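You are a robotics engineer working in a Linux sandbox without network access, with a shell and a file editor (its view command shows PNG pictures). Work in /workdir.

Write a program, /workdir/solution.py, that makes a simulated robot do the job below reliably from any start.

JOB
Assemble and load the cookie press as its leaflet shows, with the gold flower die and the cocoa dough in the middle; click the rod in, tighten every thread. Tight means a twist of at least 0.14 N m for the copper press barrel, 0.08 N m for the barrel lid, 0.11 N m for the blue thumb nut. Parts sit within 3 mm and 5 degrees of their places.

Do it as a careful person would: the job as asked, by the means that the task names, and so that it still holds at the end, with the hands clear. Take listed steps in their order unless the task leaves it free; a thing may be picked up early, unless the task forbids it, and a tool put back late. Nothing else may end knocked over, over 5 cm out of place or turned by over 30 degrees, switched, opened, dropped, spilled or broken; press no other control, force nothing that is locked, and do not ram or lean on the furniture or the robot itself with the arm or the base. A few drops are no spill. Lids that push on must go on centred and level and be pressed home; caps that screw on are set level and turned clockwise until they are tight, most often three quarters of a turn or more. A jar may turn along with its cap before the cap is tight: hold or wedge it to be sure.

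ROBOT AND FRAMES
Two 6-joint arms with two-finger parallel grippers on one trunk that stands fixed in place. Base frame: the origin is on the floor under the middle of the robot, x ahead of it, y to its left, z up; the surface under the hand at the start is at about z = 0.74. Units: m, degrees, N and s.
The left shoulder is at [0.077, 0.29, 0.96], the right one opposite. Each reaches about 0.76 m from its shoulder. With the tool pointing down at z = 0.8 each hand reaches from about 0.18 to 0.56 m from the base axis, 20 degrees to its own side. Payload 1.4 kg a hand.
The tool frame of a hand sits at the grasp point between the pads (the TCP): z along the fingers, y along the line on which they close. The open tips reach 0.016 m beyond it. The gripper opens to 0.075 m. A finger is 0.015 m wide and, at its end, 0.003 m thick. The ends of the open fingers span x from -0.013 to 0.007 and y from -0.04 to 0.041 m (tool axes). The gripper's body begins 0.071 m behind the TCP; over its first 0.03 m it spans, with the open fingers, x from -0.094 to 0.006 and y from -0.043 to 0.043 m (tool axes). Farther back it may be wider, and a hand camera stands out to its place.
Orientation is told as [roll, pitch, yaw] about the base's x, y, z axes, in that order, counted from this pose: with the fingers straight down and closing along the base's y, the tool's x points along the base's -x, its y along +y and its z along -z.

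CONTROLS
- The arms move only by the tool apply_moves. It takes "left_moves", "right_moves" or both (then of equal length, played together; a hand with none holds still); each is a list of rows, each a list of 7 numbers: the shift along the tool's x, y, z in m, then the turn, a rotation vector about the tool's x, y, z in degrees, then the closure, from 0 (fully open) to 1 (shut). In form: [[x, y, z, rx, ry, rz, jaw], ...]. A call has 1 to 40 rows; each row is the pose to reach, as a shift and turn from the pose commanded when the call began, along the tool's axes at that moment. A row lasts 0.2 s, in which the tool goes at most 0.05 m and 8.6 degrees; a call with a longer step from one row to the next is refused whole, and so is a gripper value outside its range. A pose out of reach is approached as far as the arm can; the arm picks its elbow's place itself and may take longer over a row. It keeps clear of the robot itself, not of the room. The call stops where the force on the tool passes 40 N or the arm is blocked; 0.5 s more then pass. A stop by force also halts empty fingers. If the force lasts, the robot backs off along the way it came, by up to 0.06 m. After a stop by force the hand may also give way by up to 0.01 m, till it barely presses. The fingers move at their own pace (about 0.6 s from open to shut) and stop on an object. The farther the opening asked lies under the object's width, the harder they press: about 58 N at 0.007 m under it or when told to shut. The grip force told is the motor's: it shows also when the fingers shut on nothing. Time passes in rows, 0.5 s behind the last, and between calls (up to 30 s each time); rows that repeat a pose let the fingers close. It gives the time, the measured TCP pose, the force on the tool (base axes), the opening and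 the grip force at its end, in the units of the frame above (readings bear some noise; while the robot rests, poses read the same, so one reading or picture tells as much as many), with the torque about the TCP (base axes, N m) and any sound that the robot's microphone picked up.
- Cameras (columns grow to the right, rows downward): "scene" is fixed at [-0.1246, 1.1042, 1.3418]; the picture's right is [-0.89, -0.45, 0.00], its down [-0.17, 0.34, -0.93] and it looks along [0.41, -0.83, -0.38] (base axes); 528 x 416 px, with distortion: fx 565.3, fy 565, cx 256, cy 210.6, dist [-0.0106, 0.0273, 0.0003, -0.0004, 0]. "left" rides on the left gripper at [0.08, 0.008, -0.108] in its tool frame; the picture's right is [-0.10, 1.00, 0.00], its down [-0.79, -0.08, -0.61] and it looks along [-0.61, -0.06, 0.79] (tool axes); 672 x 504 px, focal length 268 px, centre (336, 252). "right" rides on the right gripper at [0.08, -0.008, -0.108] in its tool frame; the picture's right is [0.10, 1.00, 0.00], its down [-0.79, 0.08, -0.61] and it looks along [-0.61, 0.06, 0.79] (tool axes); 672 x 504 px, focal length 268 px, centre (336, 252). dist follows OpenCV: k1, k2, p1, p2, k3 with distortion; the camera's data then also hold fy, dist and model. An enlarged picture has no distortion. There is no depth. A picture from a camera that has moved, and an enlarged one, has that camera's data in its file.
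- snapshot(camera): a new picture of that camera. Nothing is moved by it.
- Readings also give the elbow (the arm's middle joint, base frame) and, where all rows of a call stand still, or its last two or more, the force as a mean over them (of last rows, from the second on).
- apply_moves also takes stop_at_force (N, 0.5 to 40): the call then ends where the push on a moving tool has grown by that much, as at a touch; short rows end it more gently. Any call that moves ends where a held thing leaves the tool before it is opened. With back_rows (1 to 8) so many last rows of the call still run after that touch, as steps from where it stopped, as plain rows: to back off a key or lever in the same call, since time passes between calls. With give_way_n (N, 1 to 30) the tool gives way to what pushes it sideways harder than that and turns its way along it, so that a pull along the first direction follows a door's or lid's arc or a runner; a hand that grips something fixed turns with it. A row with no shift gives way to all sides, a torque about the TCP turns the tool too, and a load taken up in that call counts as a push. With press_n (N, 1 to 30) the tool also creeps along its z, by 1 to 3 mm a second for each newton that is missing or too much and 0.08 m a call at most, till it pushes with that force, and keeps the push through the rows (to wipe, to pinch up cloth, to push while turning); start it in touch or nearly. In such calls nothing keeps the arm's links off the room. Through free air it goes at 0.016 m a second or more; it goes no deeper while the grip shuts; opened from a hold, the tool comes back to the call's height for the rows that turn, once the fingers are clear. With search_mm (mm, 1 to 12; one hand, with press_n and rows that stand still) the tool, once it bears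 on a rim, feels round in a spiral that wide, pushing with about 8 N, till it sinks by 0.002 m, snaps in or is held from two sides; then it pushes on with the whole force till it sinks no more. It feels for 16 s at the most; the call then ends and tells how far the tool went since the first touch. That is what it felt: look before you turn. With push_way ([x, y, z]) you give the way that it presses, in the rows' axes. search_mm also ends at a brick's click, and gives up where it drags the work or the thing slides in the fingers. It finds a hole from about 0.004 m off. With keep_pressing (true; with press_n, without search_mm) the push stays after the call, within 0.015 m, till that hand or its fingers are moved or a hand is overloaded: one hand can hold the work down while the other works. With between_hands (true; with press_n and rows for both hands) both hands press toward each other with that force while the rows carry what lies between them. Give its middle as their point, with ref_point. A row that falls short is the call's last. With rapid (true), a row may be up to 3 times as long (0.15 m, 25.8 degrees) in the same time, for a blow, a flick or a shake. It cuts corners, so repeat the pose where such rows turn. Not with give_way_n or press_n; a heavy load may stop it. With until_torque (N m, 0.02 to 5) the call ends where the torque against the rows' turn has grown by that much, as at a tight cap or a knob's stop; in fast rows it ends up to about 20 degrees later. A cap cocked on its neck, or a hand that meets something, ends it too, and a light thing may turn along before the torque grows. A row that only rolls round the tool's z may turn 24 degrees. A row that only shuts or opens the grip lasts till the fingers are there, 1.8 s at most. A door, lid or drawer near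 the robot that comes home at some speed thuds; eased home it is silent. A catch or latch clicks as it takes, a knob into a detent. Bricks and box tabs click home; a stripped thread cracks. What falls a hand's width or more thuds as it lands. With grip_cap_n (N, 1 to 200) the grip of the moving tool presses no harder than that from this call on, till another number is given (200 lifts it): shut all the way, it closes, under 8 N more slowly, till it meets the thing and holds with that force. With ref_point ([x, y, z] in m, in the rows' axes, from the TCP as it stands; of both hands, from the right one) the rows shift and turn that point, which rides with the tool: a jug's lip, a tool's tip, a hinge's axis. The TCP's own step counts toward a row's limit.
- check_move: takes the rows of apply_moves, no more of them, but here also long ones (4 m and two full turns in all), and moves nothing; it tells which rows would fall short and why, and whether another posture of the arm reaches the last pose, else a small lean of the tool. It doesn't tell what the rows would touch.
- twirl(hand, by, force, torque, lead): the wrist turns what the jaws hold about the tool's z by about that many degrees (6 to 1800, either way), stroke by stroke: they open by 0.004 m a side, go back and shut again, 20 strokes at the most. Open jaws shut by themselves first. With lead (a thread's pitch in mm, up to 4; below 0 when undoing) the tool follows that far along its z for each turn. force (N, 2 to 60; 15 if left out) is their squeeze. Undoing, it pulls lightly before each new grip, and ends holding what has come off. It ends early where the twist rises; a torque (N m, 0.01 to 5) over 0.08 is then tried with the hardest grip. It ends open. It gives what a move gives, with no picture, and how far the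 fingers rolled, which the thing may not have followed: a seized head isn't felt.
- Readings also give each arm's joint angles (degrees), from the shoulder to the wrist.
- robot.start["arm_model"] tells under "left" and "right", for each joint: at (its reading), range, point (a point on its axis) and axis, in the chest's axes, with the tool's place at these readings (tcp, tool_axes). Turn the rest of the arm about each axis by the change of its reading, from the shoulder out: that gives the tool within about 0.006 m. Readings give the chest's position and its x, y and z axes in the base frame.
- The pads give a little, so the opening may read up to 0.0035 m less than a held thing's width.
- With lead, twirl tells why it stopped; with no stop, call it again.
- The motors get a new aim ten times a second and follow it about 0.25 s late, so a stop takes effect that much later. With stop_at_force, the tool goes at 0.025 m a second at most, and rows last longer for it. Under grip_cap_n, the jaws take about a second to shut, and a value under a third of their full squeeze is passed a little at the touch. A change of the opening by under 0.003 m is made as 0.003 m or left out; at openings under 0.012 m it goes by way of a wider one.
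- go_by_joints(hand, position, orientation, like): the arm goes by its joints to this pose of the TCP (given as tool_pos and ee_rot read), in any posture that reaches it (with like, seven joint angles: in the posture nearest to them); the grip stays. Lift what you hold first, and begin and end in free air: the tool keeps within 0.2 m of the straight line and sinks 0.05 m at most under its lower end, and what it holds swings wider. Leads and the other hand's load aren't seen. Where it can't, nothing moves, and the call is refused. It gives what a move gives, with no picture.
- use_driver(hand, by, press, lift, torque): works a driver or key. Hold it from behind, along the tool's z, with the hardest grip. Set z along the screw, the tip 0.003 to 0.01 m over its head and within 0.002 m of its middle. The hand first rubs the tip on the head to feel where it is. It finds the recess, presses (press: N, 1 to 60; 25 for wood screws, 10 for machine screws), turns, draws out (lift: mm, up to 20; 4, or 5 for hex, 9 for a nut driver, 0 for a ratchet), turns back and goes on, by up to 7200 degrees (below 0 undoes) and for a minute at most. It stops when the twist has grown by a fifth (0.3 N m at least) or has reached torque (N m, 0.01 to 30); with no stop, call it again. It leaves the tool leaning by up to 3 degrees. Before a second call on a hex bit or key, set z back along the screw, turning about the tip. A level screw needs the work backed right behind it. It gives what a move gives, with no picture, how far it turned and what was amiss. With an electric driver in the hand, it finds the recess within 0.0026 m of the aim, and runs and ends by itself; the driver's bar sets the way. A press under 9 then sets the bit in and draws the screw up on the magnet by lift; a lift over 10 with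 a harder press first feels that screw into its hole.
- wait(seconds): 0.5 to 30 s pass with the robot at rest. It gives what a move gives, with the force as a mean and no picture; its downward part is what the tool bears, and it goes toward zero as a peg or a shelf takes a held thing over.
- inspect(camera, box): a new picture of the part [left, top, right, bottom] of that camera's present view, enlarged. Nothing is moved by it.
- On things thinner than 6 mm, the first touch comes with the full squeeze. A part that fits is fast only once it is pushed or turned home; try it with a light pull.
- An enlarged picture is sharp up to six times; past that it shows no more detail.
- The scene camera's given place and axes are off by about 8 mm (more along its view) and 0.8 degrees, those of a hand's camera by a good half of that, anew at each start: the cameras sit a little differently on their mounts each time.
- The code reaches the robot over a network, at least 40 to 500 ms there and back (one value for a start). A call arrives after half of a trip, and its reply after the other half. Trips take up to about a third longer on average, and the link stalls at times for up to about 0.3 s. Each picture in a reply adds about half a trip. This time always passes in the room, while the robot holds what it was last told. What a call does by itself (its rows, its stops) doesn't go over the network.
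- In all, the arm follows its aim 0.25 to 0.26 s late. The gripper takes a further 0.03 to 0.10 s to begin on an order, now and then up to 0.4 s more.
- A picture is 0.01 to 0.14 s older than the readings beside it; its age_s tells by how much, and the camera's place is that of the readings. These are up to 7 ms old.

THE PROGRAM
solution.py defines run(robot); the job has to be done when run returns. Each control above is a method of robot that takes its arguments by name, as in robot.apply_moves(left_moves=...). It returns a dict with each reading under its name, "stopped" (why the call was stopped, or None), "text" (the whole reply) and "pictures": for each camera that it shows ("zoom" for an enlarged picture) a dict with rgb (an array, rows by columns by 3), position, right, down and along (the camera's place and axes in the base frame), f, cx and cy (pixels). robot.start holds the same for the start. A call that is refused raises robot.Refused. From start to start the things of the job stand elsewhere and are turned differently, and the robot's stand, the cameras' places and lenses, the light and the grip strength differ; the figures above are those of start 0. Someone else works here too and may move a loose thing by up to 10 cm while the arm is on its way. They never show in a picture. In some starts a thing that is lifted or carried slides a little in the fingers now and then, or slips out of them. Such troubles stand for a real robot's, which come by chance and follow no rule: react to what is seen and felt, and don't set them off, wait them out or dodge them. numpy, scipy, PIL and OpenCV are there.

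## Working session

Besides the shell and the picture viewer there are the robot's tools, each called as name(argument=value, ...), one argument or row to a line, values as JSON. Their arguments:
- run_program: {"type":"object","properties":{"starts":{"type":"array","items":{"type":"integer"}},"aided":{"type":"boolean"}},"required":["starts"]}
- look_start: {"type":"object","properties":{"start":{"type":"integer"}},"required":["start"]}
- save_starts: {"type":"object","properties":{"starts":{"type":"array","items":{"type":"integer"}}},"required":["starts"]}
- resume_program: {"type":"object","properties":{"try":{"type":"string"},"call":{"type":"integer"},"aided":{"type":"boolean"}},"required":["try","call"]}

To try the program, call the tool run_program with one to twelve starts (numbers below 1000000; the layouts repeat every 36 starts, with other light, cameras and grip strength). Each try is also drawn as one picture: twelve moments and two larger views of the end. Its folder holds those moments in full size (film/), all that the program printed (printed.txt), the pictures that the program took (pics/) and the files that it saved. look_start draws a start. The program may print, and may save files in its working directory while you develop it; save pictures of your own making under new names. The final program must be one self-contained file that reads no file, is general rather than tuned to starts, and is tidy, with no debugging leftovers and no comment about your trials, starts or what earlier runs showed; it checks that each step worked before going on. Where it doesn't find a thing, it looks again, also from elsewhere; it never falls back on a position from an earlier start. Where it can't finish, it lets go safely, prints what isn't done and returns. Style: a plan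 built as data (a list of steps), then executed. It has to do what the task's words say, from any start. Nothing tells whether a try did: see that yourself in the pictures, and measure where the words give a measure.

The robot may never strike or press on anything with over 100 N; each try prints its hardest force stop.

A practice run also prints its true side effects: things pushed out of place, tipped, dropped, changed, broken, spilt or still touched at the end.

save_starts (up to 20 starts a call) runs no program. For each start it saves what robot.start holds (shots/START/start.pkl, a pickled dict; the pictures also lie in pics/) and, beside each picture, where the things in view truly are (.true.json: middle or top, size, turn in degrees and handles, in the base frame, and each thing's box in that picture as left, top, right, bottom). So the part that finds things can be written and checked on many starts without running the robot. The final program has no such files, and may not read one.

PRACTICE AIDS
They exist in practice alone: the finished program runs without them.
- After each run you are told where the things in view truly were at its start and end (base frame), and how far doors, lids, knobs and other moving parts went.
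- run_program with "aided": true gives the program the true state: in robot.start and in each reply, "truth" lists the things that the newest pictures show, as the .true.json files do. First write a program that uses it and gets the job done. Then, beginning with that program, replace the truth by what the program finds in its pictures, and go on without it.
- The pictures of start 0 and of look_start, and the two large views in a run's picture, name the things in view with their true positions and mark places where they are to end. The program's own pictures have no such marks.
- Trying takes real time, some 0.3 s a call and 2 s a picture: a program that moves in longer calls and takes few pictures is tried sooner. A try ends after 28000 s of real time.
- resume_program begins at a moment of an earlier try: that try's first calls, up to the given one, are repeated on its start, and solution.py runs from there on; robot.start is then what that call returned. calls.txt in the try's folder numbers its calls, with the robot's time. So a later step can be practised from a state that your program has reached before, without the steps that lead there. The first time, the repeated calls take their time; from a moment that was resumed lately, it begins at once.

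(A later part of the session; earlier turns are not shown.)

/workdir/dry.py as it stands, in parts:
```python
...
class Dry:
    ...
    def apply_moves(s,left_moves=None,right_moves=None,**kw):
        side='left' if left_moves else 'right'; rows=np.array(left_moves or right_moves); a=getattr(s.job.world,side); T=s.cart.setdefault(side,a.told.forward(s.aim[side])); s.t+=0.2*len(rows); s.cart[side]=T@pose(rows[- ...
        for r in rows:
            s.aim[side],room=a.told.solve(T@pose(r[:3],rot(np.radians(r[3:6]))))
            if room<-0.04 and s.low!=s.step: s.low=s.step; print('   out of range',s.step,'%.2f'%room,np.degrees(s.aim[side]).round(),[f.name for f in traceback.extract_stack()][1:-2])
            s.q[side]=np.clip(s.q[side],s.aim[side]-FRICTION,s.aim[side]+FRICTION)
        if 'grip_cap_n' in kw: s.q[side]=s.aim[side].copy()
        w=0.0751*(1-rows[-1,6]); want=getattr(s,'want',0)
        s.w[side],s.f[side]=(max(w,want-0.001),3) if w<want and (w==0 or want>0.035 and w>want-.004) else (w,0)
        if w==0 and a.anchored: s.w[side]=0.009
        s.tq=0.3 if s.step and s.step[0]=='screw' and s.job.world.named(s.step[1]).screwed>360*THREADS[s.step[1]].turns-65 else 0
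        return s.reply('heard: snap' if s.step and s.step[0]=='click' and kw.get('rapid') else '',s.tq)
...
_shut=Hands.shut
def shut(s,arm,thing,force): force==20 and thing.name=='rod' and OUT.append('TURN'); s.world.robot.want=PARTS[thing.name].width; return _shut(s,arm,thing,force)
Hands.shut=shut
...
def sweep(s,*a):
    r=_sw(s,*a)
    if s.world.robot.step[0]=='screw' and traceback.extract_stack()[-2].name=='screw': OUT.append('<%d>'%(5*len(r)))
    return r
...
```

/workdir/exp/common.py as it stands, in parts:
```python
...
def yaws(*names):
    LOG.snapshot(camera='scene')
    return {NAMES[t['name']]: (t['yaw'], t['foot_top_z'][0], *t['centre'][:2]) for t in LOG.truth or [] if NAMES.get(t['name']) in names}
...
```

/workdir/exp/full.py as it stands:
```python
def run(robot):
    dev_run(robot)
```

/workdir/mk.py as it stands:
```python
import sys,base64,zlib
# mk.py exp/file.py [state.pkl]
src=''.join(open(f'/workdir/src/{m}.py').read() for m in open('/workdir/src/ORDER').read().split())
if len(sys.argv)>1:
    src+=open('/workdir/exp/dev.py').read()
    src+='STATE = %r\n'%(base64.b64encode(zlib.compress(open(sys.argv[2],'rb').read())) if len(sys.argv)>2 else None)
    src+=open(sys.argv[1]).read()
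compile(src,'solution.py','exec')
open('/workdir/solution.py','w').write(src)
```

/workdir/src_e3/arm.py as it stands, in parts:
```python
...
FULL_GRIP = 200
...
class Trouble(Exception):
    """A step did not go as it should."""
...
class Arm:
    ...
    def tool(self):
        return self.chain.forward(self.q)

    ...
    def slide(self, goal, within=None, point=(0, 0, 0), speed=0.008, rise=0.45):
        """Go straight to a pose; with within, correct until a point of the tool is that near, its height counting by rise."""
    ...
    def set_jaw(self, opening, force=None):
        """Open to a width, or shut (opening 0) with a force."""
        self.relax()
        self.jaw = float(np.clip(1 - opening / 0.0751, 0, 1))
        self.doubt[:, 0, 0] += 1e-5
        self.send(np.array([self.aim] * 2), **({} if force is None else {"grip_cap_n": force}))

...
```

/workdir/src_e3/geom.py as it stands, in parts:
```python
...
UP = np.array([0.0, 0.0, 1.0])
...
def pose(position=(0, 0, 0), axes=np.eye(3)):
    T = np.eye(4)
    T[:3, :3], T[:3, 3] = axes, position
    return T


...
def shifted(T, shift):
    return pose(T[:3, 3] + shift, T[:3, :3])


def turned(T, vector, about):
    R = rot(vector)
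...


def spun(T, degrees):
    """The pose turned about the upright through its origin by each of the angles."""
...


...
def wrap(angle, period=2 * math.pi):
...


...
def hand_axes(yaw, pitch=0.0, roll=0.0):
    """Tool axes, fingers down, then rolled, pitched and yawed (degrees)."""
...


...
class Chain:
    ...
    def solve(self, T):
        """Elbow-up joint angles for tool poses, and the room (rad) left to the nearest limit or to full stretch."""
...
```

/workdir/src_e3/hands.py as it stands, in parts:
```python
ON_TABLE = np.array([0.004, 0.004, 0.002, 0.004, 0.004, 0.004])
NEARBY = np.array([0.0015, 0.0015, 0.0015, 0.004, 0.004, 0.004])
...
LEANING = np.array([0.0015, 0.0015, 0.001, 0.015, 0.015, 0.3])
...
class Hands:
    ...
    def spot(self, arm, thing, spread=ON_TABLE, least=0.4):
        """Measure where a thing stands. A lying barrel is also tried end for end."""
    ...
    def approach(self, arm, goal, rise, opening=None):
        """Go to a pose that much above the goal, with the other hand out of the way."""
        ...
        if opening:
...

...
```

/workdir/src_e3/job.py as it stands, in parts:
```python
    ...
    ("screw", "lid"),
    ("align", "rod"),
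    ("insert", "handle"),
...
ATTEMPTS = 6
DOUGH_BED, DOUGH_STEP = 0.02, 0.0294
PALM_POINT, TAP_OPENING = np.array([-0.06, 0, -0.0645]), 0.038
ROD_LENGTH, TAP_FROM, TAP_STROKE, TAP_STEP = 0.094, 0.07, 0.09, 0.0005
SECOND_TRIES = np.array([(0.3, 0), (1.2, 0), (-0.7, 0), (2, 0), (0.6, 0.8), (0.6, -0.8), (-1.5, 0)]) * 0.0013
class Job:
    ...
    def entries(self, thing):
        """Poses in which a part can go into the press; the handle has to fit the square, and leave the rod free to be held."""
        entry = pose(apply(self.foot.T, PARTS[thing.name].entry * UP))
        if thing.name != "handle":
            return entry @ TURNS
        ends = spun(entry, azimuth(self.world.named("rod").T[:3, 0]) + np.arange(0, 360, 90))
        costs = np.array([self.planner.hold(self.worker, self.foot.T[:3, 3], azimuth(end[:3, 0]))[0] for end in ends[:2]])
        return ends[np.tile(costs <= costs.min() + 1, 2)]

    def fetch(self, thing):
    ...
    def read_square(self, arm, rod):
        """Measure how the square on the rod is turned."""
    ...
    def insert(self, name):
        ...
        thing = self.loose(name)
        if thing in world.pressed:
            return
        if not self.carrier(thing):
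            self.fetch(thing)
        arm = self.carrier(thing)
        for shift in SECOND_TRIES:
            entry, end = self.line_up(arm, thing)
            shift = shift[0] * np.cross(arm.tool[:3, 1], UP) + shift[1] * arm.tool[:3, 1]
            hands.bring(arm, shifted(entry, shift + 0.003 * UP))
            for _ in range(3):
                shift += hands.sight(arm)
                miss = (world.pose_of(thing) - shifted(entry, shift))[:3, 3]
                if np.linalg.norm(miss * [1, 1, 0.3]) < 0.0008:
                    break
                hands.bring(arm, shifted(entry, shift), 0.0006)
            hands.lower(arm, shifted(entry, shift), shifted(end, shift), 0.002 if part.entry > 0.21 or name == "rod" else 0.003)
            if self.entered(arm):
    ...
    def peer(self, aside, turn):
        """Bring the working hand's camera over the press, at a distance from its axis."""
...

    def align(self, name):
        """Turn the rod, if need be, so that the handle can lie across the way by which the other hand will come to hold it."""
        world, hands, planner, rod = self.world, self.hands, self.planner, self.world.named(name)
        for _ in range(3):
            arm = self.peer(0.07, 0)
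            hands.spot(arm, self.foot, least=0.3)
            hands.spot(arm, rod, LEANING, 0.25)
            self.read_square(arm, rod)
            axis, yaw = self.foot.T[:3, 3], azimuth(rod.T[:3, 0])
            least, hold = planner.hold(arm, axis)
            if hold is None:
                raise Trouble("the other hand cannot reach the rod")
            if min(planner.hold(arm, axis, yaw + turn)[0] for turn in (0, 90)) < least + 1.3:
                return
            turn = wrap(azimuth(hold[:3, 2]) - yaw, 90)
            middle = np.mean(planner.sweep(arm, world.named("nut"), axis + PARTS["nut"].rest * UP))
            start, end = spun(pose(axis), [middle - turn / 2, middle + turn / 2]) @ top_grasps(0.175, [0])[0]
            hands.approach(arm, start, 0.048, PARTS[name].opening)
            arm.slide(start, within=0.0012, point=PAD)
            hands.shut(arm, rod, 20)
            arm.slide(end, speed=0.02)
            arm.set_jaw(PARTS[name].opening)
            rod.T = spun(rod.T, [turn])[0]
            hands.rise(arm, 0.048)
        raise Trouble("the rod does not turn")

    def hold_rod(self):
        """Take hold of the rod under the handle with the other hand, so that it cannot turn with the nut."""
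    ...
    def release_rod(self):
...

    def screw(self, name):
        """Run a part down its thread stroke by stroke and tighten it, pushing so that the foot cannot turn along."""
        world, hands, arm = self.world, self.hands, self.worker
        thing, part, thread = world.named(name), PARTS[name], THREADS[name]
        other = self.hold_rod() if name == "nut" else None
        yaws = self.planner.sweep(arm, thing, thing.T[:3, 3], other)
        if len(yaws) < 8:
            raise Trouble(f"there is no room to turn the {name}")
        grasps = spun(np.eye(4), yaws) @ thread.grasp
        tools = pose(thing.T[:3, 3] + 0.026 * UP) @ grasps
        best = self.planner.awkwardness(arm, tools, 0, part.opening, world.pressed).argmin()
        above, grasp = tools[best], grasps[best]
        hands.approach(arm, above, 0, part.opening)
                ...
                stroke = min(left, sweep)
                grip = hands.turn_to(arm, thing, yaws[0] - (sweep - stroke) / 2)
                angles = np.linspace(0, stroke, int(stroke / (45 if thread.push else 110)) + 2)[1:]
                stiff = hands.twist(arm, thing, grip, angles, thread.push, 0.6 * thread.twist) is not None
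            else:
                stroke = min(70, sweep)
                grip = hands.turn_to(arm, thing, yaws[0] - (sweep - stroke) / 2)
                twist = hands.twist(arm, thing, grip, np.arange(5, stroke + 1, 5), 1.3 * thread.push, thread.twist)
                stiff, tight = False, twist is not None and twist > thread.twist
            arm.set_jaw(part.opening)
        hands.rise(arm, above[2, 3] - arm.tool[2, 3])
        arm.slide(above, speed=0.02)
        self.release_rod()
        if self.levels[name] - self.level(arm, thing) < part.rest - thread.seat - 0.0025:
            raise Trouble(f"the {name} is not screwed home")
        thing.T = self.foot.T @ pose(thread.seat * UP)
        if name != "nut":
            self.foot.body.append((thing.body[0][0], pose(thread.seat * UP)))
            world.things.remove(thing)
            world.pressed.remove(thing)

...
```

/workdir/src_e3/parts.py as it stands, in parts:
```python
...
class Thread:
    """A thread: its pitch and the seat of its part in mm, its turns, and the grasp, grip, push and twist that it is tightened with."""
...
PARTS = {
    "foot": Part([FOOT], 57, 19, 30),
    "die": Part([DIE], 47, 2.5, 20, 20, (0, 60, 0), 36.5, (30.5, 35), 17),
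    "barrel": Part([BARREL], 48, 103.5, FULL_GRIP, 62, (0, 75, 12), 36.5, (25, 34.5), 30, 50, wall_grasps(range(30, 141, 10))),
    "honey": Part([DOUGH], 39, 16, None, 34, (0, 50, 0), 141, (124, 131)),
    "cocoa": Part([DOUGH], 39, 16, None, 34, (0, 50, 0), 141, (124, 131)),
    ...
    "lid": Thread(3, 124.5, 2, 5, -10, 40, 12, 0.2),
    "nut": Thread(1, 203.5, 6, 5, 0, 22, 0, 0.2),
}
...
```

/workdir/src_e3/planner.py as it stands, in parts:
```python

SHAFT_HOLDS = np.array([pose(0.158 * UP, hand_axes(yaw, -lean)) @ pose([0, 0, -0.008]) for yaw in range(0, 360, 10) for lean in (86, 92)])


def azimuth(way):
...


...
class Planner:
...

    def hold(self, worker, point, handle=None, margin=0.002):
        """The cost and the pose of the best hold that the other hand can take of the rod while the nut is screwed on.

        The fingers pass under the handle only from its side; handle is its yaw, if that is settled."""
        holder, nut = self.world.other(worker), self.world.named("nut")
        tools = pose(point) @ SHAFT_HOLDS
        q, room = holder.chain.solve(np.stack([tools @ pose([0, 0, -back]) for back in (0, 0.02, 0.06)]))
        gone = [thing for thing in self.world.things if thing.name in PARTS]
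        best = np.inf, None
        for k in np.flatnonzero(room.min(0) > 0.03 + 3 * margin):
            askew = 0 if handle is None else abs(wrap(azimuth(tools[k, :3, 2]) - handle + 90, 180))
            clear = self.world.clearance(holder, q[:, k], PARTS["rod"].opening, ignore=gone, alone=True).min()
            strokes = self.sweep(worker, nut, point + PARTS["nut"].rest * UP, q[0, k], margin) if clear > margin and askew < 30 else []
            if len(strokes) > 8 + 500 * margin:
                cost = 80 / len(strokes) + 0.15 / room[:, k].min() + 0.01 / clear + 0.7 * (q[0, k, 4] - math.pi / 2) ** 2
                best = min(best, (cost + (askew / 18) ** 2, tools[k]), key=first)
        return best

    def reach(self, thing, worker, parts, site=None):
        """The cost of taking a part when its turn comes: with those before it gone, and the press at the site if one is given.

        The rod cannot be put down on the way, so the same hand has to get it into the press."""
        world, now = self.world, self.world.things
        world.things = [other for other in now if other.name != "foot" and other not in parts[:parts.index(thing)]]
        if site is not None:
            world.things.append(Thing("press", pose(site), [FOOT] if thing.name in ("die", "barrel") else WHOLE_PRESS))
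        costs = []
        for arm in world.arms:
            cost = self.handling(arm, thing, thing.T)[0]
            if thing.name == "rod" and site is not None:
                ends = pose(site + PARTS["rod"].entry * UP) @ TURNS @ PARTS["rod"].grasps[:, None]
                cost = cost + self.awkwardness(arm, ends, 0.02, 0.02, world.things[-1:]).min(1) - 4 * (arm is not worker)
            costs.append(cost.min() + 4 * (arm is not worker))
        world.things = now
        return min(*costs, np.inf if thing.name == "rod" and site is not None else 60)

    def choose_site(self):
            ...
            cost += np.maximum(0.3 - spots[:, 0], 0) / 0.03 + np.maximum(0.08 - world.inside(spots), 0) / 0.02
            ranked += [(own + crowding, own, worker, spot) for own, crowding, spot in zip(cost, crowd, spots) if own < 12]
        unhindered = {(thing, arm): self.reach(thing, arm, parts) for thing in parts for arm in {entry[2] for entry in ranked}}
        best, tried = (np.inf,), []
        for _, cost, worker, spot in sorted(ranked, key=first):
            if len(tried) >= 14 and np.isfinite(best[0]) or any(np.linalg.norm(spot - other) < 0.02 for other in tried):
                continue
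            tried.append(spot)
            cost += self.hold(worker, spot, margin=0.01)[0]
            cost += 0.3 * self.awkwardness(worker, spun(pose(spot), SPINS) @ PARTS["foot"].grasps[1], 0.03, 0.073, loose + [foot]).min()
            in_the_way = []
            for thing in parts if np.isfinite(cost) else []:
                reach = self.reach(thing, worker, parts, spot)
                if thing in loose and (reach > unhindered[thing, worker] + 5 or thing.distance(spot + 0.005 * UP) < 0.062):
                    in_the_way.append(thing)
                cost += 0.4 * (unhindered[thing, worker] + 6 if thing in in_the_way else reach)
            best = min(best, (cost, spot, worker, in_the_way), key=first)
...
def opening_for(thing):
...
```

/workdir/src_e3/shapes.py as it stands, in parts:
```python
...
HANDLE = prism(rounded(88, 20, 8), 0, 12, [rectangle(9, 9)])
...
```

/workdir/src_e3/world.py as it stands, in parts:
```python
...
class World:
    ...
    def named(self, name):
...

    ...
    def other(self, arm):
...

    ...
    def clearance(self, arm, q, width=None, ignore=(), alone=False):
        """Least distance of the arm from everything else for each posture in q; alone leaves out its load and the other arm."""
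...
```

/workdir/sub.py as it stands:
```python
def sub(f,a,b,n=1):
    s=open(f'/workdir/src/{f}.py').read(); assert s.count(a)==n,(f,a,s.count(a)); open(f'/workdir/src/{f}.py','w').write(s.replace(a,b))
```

```bash
cd /workdir && cat > e4.py <<'EOF'
from sub import sub
import re
def cut(f,a,b,new):
    s=open(f'src/{f}.py').read(); i=s.index(a); j=s.index(b,i); open(f'src/{f}.py','w').write(s[:i]+new+s[j:])
sub('planner','''SHAFT_HOLDS = np.array([pose(0.158 * UP, hand_axes(yaw, -lean)) @ pose([0, 0, -0.008]) for yaw in range(0, 360, 10) for lean in (86, 92)])
''','''HOLD_AXIS, HOLD_WAY = np.array([0, 0, 0.046]), 0.045
HOLDS = np.array([pose(0.193 * UP, hand_axes(yaw, -lean)) @ pose(-HOLD_AXIS) for yaw in range(0, 360, 10) for lean in (91, 98)])
''')
cut('planner','    def hold(self','    def reach(','''    def hold(self, worker, point, handles, margin=0.002):
        """For each yaw of the handle: the cost and the pose of the best hold of its end while the nut is screwed on.

        A handle that lies askew swings into line when the fingers close."""
        holder, nut = self.world.other(worker), self.world.named("nut")
        tools, costs = pose(point) @ HOLDS, np.full(len(HOLDS), np.inf)
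        q, room = holder.chain.solve(np.stack([tools @ pose([0, 0, -back]) for back in (0, HOLD_WAY)]))
        gone = [thing for thing in self.world.things if thing.name in PARTS]
        for k in np.flatnonzero(room.min(0) > 0.03 + 3 * margin):
            clear = self.world.clearance(holder, q[:, k], 0.075, ignore=gone, alone=True).min()
            strokes = self.sweep(worker, nut, point + PARTS["nut"].rest * UP, q[0, k], margin) if clear > margin else []
            if len(strokes) > 8 + 500 * margin:
                costs[k] = 80 / len(strokes) + 0.15 / room[:, k].min() + 0.01 / clear + 0.7 * (q[0, k, 4] - math.pi / 2) ** 2
        askew = np.abs(wrap(np.subtract.outer(handles, [azimuth(tool[:3, 2]) for tool in tools]), 180))
        costs = np.where(askew < 32, costs + (askew / 15) ** 2, np.inf)
        return costs.min(1), tools[costs.argmin(1)]

''')
sub('planner','cost += self.hold(worker, spot, margin=0.01)[0]','cost += self.hold(worker, spot, np.arange(0, 180, 10), 0.01)[0].reshape(2, -1).min(0).max()')
sub('job','("align", "rod"),','("inspect", "rod"),')
sub('job','''the handle has to fit the square, and leave the rod free to be held."""''','''the handle has to fit the square, and point to the hand that will hold it."""''')
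sub('job','''        ends = spun(entry, azimuth(self.world.named("rod").T[:3, 0]) + np.arange(0, 360, 90))
        costs = np.array([self.planner.hold(self.worker, self.foot.T[:3, 3], azimuth(end[:3, 0]))[0] for end in ends[:2]])
        return ends[np.tile(costs <= costs.min() + 1, 2)]
''','''        yaws = azimuth(self.world.named("rod").T[:3, 0]) + np.arange(0, 360, 90)
        costs = self.planner.hold(self.worker, self.foot.T[:3, 3], yaws)[0]
        return spun(entry, yaws[costs <= costs.min() + 1])
''')
cut('job','    def align(self','    def screw(self','''    def inspect(self, name):
        """See how the square on the rod is turned, so that the handle can be taken to match."""
        arm, rod = self.peer(0.07, 0), self.world.named(name)
        self.hands.spot(arm, self.foot, least=0.3)
        self.hands.spot(arm, rod, LEANING, 0.25)
        self.read_square(arm, rod)

    def hold_handle(self):
        """Take hold of the handle's end with the other hand, so that the rod cannot turn with the nut."""
        world, hands, handle = self.world, self.hands, self.world.named("handle")
        holder, yaw = world.other(self.worker), azimuth(handle.T[:3, 0])
        (cost,), (tool,) = self.planner.hold(self.worker, self.foot.T[:3, 3], [yaw])
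        if not np.isfinite(cost):
            raise Trouble("the other hand cannot reach the handle")
        hold = shifted(tool, -self.foot.T[:3, 3])
        hands.approach(holder, tool @ pose([0, 0, -HOLD_WAY]), 0, 0.075)
        for back, spread in ((0.022, 1.3 * ON_TABLE), (0, NEARBY)):
            hands.spot(holder, self.foot, spread, 0.3)
            holder.slide(shifted(hold, self.foot.T[:3, 3]) @ pose([0, 0, -back]), within=0.001 + back / 10, point=HOLD_AXIS)
        holder.anchored = True
        handle.T = spun(handle.T, [wrap(azimuth(tool[:3, 2]) - yaw, 180)])[0]
        hands.shut(holder, handle, FULL_GRIP)
        return holder.q

    def release_handle(self):
        holder = self.world.other(self.worker)
        if holder.anchored:
            holder.set_jaw(opening_for(self.world.named("handle")))
            holder.slide(holder.tool @ pose([0, 0, -HOLD_WAY]))
            holder.anchored = False

''')
sub('job','self.hold_rod()','self.hold_handle()')
sub('job','self.release_rod()','self.release_handle()',2)
sub('job','''                stiff, tight = False, twist is not None and twist > thread.twist
''','''                stiff, tight = False, twist is not None and twist > thread.twist
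            if tight and name == "nut":
                # The twist has taken up the square's play in the handle: bring the rod back to the middle of it.
                arm.slide(turned(arm.tool, math.radians(SQUARE_PLAY) * UP, thing.T[:3, 3]))
''')
sub('job','DOUGH_BED, DOUGH_STEP = 0.02, 0.0294\n','DOUGH_BED, DOUGH_STEP = 0.02, 0.0294\nSQUARE_PLAY = 7\n')
sub('parts','Thread(1, 203.5, 6, 5, 0, 22, 0, 0.2)','Thread(1, 203.5, 6, 5, 0, 25, 0, 0.22)')
sub('job','''            shift = shift[0] * np.cross(arm.tool[:3, 1], UP) + shift[1] * arm.tool[:3, 1]
''','''            shift = shift[0] * (-1 if name == "nut" else 1) * np.cross(arm.tool[:3, 1], UP) + shift[1] * arm.tool[:3, 1]
''')
EOF
python3 e4.py && sed -i "s/        if w==0 and a.anchored: s.w\[side\]=0.009/        if w==0 and a.anchored: s.w[side]=0.019/; s/force==20 and thing.name=='rod' and OUT.append('TURN'); //" dry.py && python3 t68.py | tail -30; (python3 dry.py $(seq 0 17) > d1.txt &  python3 dry.py $(seq 18 35) > d2.txt; wait); cat d1.txt d2.txt | cut -c1-260
```

```text
073_24 stud 214.2 lean 8  +2.4,-0.9 h1.3 s-0.1,+0.1| +2.3,+0.7 h1.7 s+0.3,-0.1|*-0.7,+1.3 h-2.1 s-0.1,+0.3
073_25 stud 212.9 lean 26  +2.2,-1.1 h1.8 s+0.7,-0.7| +2.7,-2.2 h2.5 s+0.1,-0.2| +0.3,-1.4 h2.3 s+0.3,+0.3| +4.6,-2.4 h2.7 s+0.2,-0.1| +3.5,-1.7 h0.7 s-0.0,+1.1| +0.3,-0.8 h1.0 s+3.4,-2.2|*-1.8,-0.0 h-0.9 s+1.5,-0.9
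073_26 stud 214.4 lean 7  +2.9,-0.9 h1.6 s+1.1,+0.4| +4.8,-0.3 h1.9 s+0.4,+0.8|*-0.7,-0.3 h-2.1 s+0.6,+0.5
073_27 stud 213.6 lean 8 *+0.6,-0.2 h-1.1 s+2.2,+0.0
073_29 stud 214.9 lean 6 *-0.6,+0.4 h-2.8 s+0.2,-0.2
073_30 stud 213.7 lean 5 *+1.8,-0.8 h-2.6 s-0.5,-0.5
078_31 stud 215.1 lean 6 *+0.0,-0.2 h-2.3 s+1.5,-0.6
078_32 stud 216.3 lean 2 *+0.5,-0.3 h-3.7 s+1.6,-1.0
078_33 stud 213.2 lean 2 *+0.5,+0.1 h-1.5 s+1.0,+0.1
078_35 stud 215.8 lean 7 *-0.0,+0.3 h-2.3 s+2.6,-1.0
078_37 stud 214.6 lean 9  +0.8,-0.2 h2.2 s+1.6,-1.5| +1.1,-0.3 h2.2 s+0.6,+0.5| -0.7,+0.3 h0.6 s+0.5,+1.8| +2.3,-0.2 h1.9 s+1.1,-0.1| +0.8,+0.8 h2.1 s+0.3,+1.7| +0.6,-1.2 h0.8 s+0.5,+0.6|*-1.6,+0.1 h-1.5 s+0.7,+0.4
078_38 stud 214.6 lean 9 *+0.9,+0.0 h-2.2 s+2.6,-1.3
078_39 stud 214.1 lean 7 *-0.2,+0.3 h-1.9 s+2.8,-1.0
0 9s 849 1220 foo:L0/2 l@0.37,0.24 die:L0/3 bar:L38/14 <235> hon:L0/4 coc:L0/3 hon:L10/4 pis:L0/2 rod:L27/5 lid:L20/4 <245> han:L0/4 nut:L10/3 <170> 
1 9s 915 1350 foo:L45/13 l@0.37,0.17 die:L0/3 bar:L35/22 bar:L39/15 <235> hon:R0/6 hon:L0/2 coc:L20/5 hon:R0/6 hon:L0/2 pis:L10/2 rod:R34/8 lid:L10/3 <245> han:L10/5 nut:L10/3 <165> 
2 10s 900 1326 foo:L0/2 l@0.37,0.23 die:L0/3 bar:L9/19 bar:L48/14 <235> hon:L27/7 coc:L10/4 hon:L27/7 pis:L40/9 pis:L0/2 rod:L40/10 lid:L20/5 <245> han:R40/12 han:L0/4 nut:L10/3 <165> 
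3 10s 878 1275 lid:L0/6 foo:L0/2 l@0.37,0.24 die:L0/3 bar:L38/13 <235> hon:L27/7 coc:L10/4 hon:L27/7 pis:L0/2 rod:L40/10 lid:L10/3 <245> han:R45/16 han:L0/4 nut:L10/3 <170> 
4 11s 869 1257 foo:L0/2 l@0.37,0.29 die:L0/3 bar:L48/13 <235> hon:L10/4 coc:L0/3 hon:L10/4 pis:L10/2 rod:L34/7 lid:L10/3 <245> han:R27/10 han:L0/4 nut:L10/3 <160> 
5 12s 899 1323 foo:R20/7 foo:L0/2 l@0.31,0.35 die:L0/3 bar:L38/13 <235> hon:L27/7 coc:L10/4 hon:L27/7 pis:L0/2 rod:L20/4 lid:L10/4 <255> han:L34/11 han:L0/4 nut:R10/9 nut:L0/3 <160> 
6 10s 863 1242 foo:L0/2 l@0.32,0.37 die:L0/3 bar:L39/13 <235> hon:L20/5 coc:L10/4 hon:L27/7 pis:L0/2 rod:L34/8 lid:L10/3 <245> han:R27/11 han:L0/4 nut:L10/3 <175> 
7 10s 863 1249 foo:L10/3 l@0.32,0.37 die:L0/3 bar:L48/13 <235> hon:L20/6 coc:L10/4 hon:L20/5 pis:L10/2 rod:L40/10 lid:L10/3 <245> han:R20/9 han:L0/4 nut:L10/3 <175> 
8 9s 901 1342 lid:L0/6 foo:L0/2 l@0.36,0.34 die:L0/3 bar:L19/18 bar:L49/13 <235> hon:L10/4 coc:L0/3 hon:L0/5 pis:L0/2 rod:L34/7 lid:L10/3 <245> han:L20/6 nut:R0/8 nut:L10/3 <165> 
9 11s 906 1341 foo:L0/2 l@0.34,0.18 die:L0/3 bar:L21/20 bar:R49/15 <235> hon:L10/4 coc:L0/3 hon:L0/4 pis:L34/8 pis:L0/2 rod:R34/8 lid:L20/4 <245> han:R20/9 han:L0/4 nut:L0/3 <165> 
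10 10s 886 1300 bar:L2/6 foo:L27/6 l@0.35,0.32 die:L0/3 bar:L48/13 <235> hon:L10/4 coc:L0/3 hon:L20/5 pis:L0/2 rod:L40/10 lid:L10/3 <245> han:R20/9 han:L0/4 nut:L10/3 <165> 
11 10s 872 1248 foo:L0/2 l@0.32,0.18 die:L0/3 bar:L48/13 <235> hon:L20/5 coc:L10/4 hon:L20/5 pis:L0/2 rod:R34/7 lid:L20/4 <245> han:R10/9 han:L0/4 nut:L10/3 <165> 
12 9s 864 1255 foo:L0/2 l@0.38,0.24 die:L0/3 bar:L50/15 <235> hon:L0/5 coc:L10/3 hon:L20/5 pis:L0/2 rod:L27/5 lid:L10/3 <245> han:L0/5 nut:L34/10 nut:L10/3 <170> 
13 10s 864 1245 foo:L0/2 l@0.34,0.34 die:L0/3 bar:L48/13 <235> hon:L10/4 coc:L0/3 hon:L10/4 pis:L10/2 rod:L34/7 lid:L0/3 <245> han:R10/9 han:L0/4 nut:L10/3 <170> 
14 11s 912 1365 foo:L0/2 l@0.35,0.32 die:L0/3 bar:R2/18 bar:L39/13 <235> hon:R0/6 hon:L0/2 coc:L0/5 hon:L27/7 pis:L0/2 rod:L40/10 lid:L10/3 <245> han:R0/9 han:L0/4 nut:L10/3 <165> 
15 10s 877 1290 foo:L20/4 l@0.36,0.17 die:L0/3 bar:L48/13 <235> hon:L20/5 coc:L10/4 hon:L20/5 pis:L0/2 rod:R34/7 lid:L10/3 <245> han:R10/9 han:L0/4 nut:L10/3 <165> 
16 9s 855 1212 foo:L0/2 l@0.35,0.18 die:L0/3 bar:L38/14 <235> hon:L10/4 coc:L0/3 hon:L0/3 pis:L0/2 rod:L27/6 lid:L10/3 <245> han:L0/7 nut:L10/3 <160> 
17 10s 884 1288 foo:L10/4 l@0.31,0.32 die:L0/3 bar:L2/19 bar:L49/13 <235> hon:L10/4 coc:L0/3 hon:L10/4 pis:L0/2 rod:L27/6 lid:L0/3 <255> han:R45/13 han:L0/4 nut:L0/3 <165> 
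18 11s 922 1380 nut:L0/7 foo:L27/6 l@0.41,0.19 die:L0/5 bar:L38/13 <235> hon:R10/7 hon:L0/2 coc:L20/5 hon:R0/7 hon:L0/2 pis:L0/3 rod:R40/10 lid:L10/3 <245> han:L45/14 han:L0/4 nut:L10/3 <175> 
19 10s 913 1340 foo:L0/3 l@0.36,0.34 die:L0/3 bar:L48/13 <235> hon:R0/6 hon:L0/2 coc:L20/5 hon:R0/6 hon:L0/2 pis:L0/2 rod:L40/10 lid:L10/3 <245> han:R20/9 han:L0/4 nut:L20/5 <165> 
20 9s 875 1270 foo:L0/2 l@0.36,0.23 die:L0/3 bar:L38/13 <235> hon:L10/4 coc:L0/3 hon:L10/3 pis:L0/2 rod:L27/5 lid:L10/3 <245> han:R20/9 han:L0/4 nut:L10/6 <165> 
21 12s 945 1386 bar:L2/6 nut:L0/7 foo:L20/4 l@0.36,0.23 die:L0/3 bar:L49/13 <235> hon:R10/7 hon:L0/2 coc:L20/5 hon:R0/6 hon:L0/2 pis:L0/2 rod:L50/14 lid:L10/3 <245> han:R34/12 han:L0/4 nut:L10/3 <165> 
22 9s 890 1304 foo:L0/2 l@0.40,0.25 die:L0/3 bar:L2/18 bar:L49/13 <235> hon:L10/4 coc:L0/3 hon:L10/4 pis:L0/2 rod:L0/2 lid:L10/3 <245> han:R20/10 han:L0/4 nut:L10/3 <150> 
23 9s 902 1325 foo:L0/2 l@0.36,0.31 die:L0/3 bar:L2/18 bar:L49/13 <235> hon:L0/3 coc:L0/3 hon:L0/3 pis:L0/2 rod:L0/3 lid:L34/9 lid:L10/3 <245> han:R40/12 han:L0/4 nut:L10/3 <165> 
24 10s 891 1296 foo:L0/2 l@0.35,0.34 die:L0/3 bar:L9/17 bar:L48/13 <235> hon:L10/4 coc:L0/3 hon:L0/3 pis:L27/7 pis:L0/2 rod:L20/4 lid:L0/3 <245> han:L34/11 han:L0/4 nut:L10/3 <175> 
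25 11s 885 1290 lid:L0/6 foo:L0/3 l@0.36,0.28 die:L0/3 bar:L48/14 <235> hon:L20/6 coc:L10/4 hon:L20/5 pis:L0/2 rod:L34/8 lid:L10/3 <245> han:R27/10 han:L0/4 nut:L10/3 <155> 
26 10s 887 1313 foo:L0/2 l@0.40,0.28 die:L0/3 bar:L35/22 bar:L38/15 <235> hon:L20/4 coc:L10/2 hon:L20/4 pis:L10/2 rod:L40/10 lid:L27/6 <245> han:R34/11 han:L0/4 nut:L10/3 <155> 
27 10s 886 1287 pis:L0/5 foo:L0/2 l@0.38,0.26 die:L0/3 bar:L38/14 <235> hon:L10/3 coc:L0/3 hon:L0/3 pis:L0/2 rod:L0/4 lid:L10/3 <245> han:R27/10 han:L0/4 nut:L10/3 <165> 
28 7s 854 1208 foo:L10/4 l@0.32,0.24 die:L0/3 bar:L38/13 <235> hon:L10/4 coc:L0/3 hon:L10/4 pis:L0/2 rod:L27/5 lid:L10/3 <245> han:L0/4 nut:L0/3 <165> 
29 9s 880 1280 lid:L0/6 foo:L0/2 l@0.36,0.25 die:L0/3 bar:L48/13 <235> hon:L10/3 coc:L0/3 hon:L10/3 pis:L0/2 rod:L27/5 lid:L10/3 <245> han:L0/5 nut:R0/8 nut:L10/3 <170> 
30 12s 872 1260 foo:L0/2 l@0.37,0.28 die:L0/3 bar:L48/14 <235> hon:L10/4 coc:L0/3 hon:L10/3 pis:L0/2 rod:L10/3 lid:L0/3 <245> han:R0/9 han:L0/4 nut:L10/3 <155> 
31 11s 899 1309 lid:L0/6 foo:L0/2 l@0.38,0.30 die:L0/3 bar:L48/13 <235> hon:L10/4 coc:L0/3 hon:L10/3 pis:L34/8 pis:L0/2 rod:L40/10 lid:L10/3 <245> han:R34/11 han:L0/4 nut:L10/3 <160> 
32 10s 864 1232 nut:L0/7 foo:L0/2 l@0.36,0.30 die:L0/3 bar:L38/14 <235> hon:L10/4 coc:L0/3 hon:L10/4 pis:L0/2 rod:L27/5 lid:L10/3 <245> han:L20/9 nut:L10/3 <170> 
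33 11s 888 1305 foo:L0/2 l@0.37,0.22 die:L0/3 bar:L2/18 bar:L48/13 <235> hon:L10/4 coc:L0/3 hon:L10/4 pis:L0/2 rod:L0/3 lid:L10/3 <245> han:R0/9 han:L0/4 nut:L10/3 <165> 
34 12s 910 1373 pis:L0/5 foo:L10/3 l@0.41,0.24 die:L0/3 bar:L48/14 <235> hon:R10/7 hon:L0/2 coc:L0/5 hon:L27/7 pis:L0/2 rod:R50/15 lid:L34/9 lid:L10/3 <245> han:R10/9 han:L10/4 nut:L10/3 <180> 
35 10s 869 1255 foo:L20/5 l@0.40,0.18 die:L0/3 bar:L11/20 bar:L49/14 <235> hon:L10/4 coc:L0/4 hon:L10/4 pis:L10/3 rod:L10/2 lid:L10/3 <245> han:L20/9 nut:L10/3 <160> 
```

```bash
cd /workdir
python3 mk.py exp/full.py
```

```text
(no output)
```

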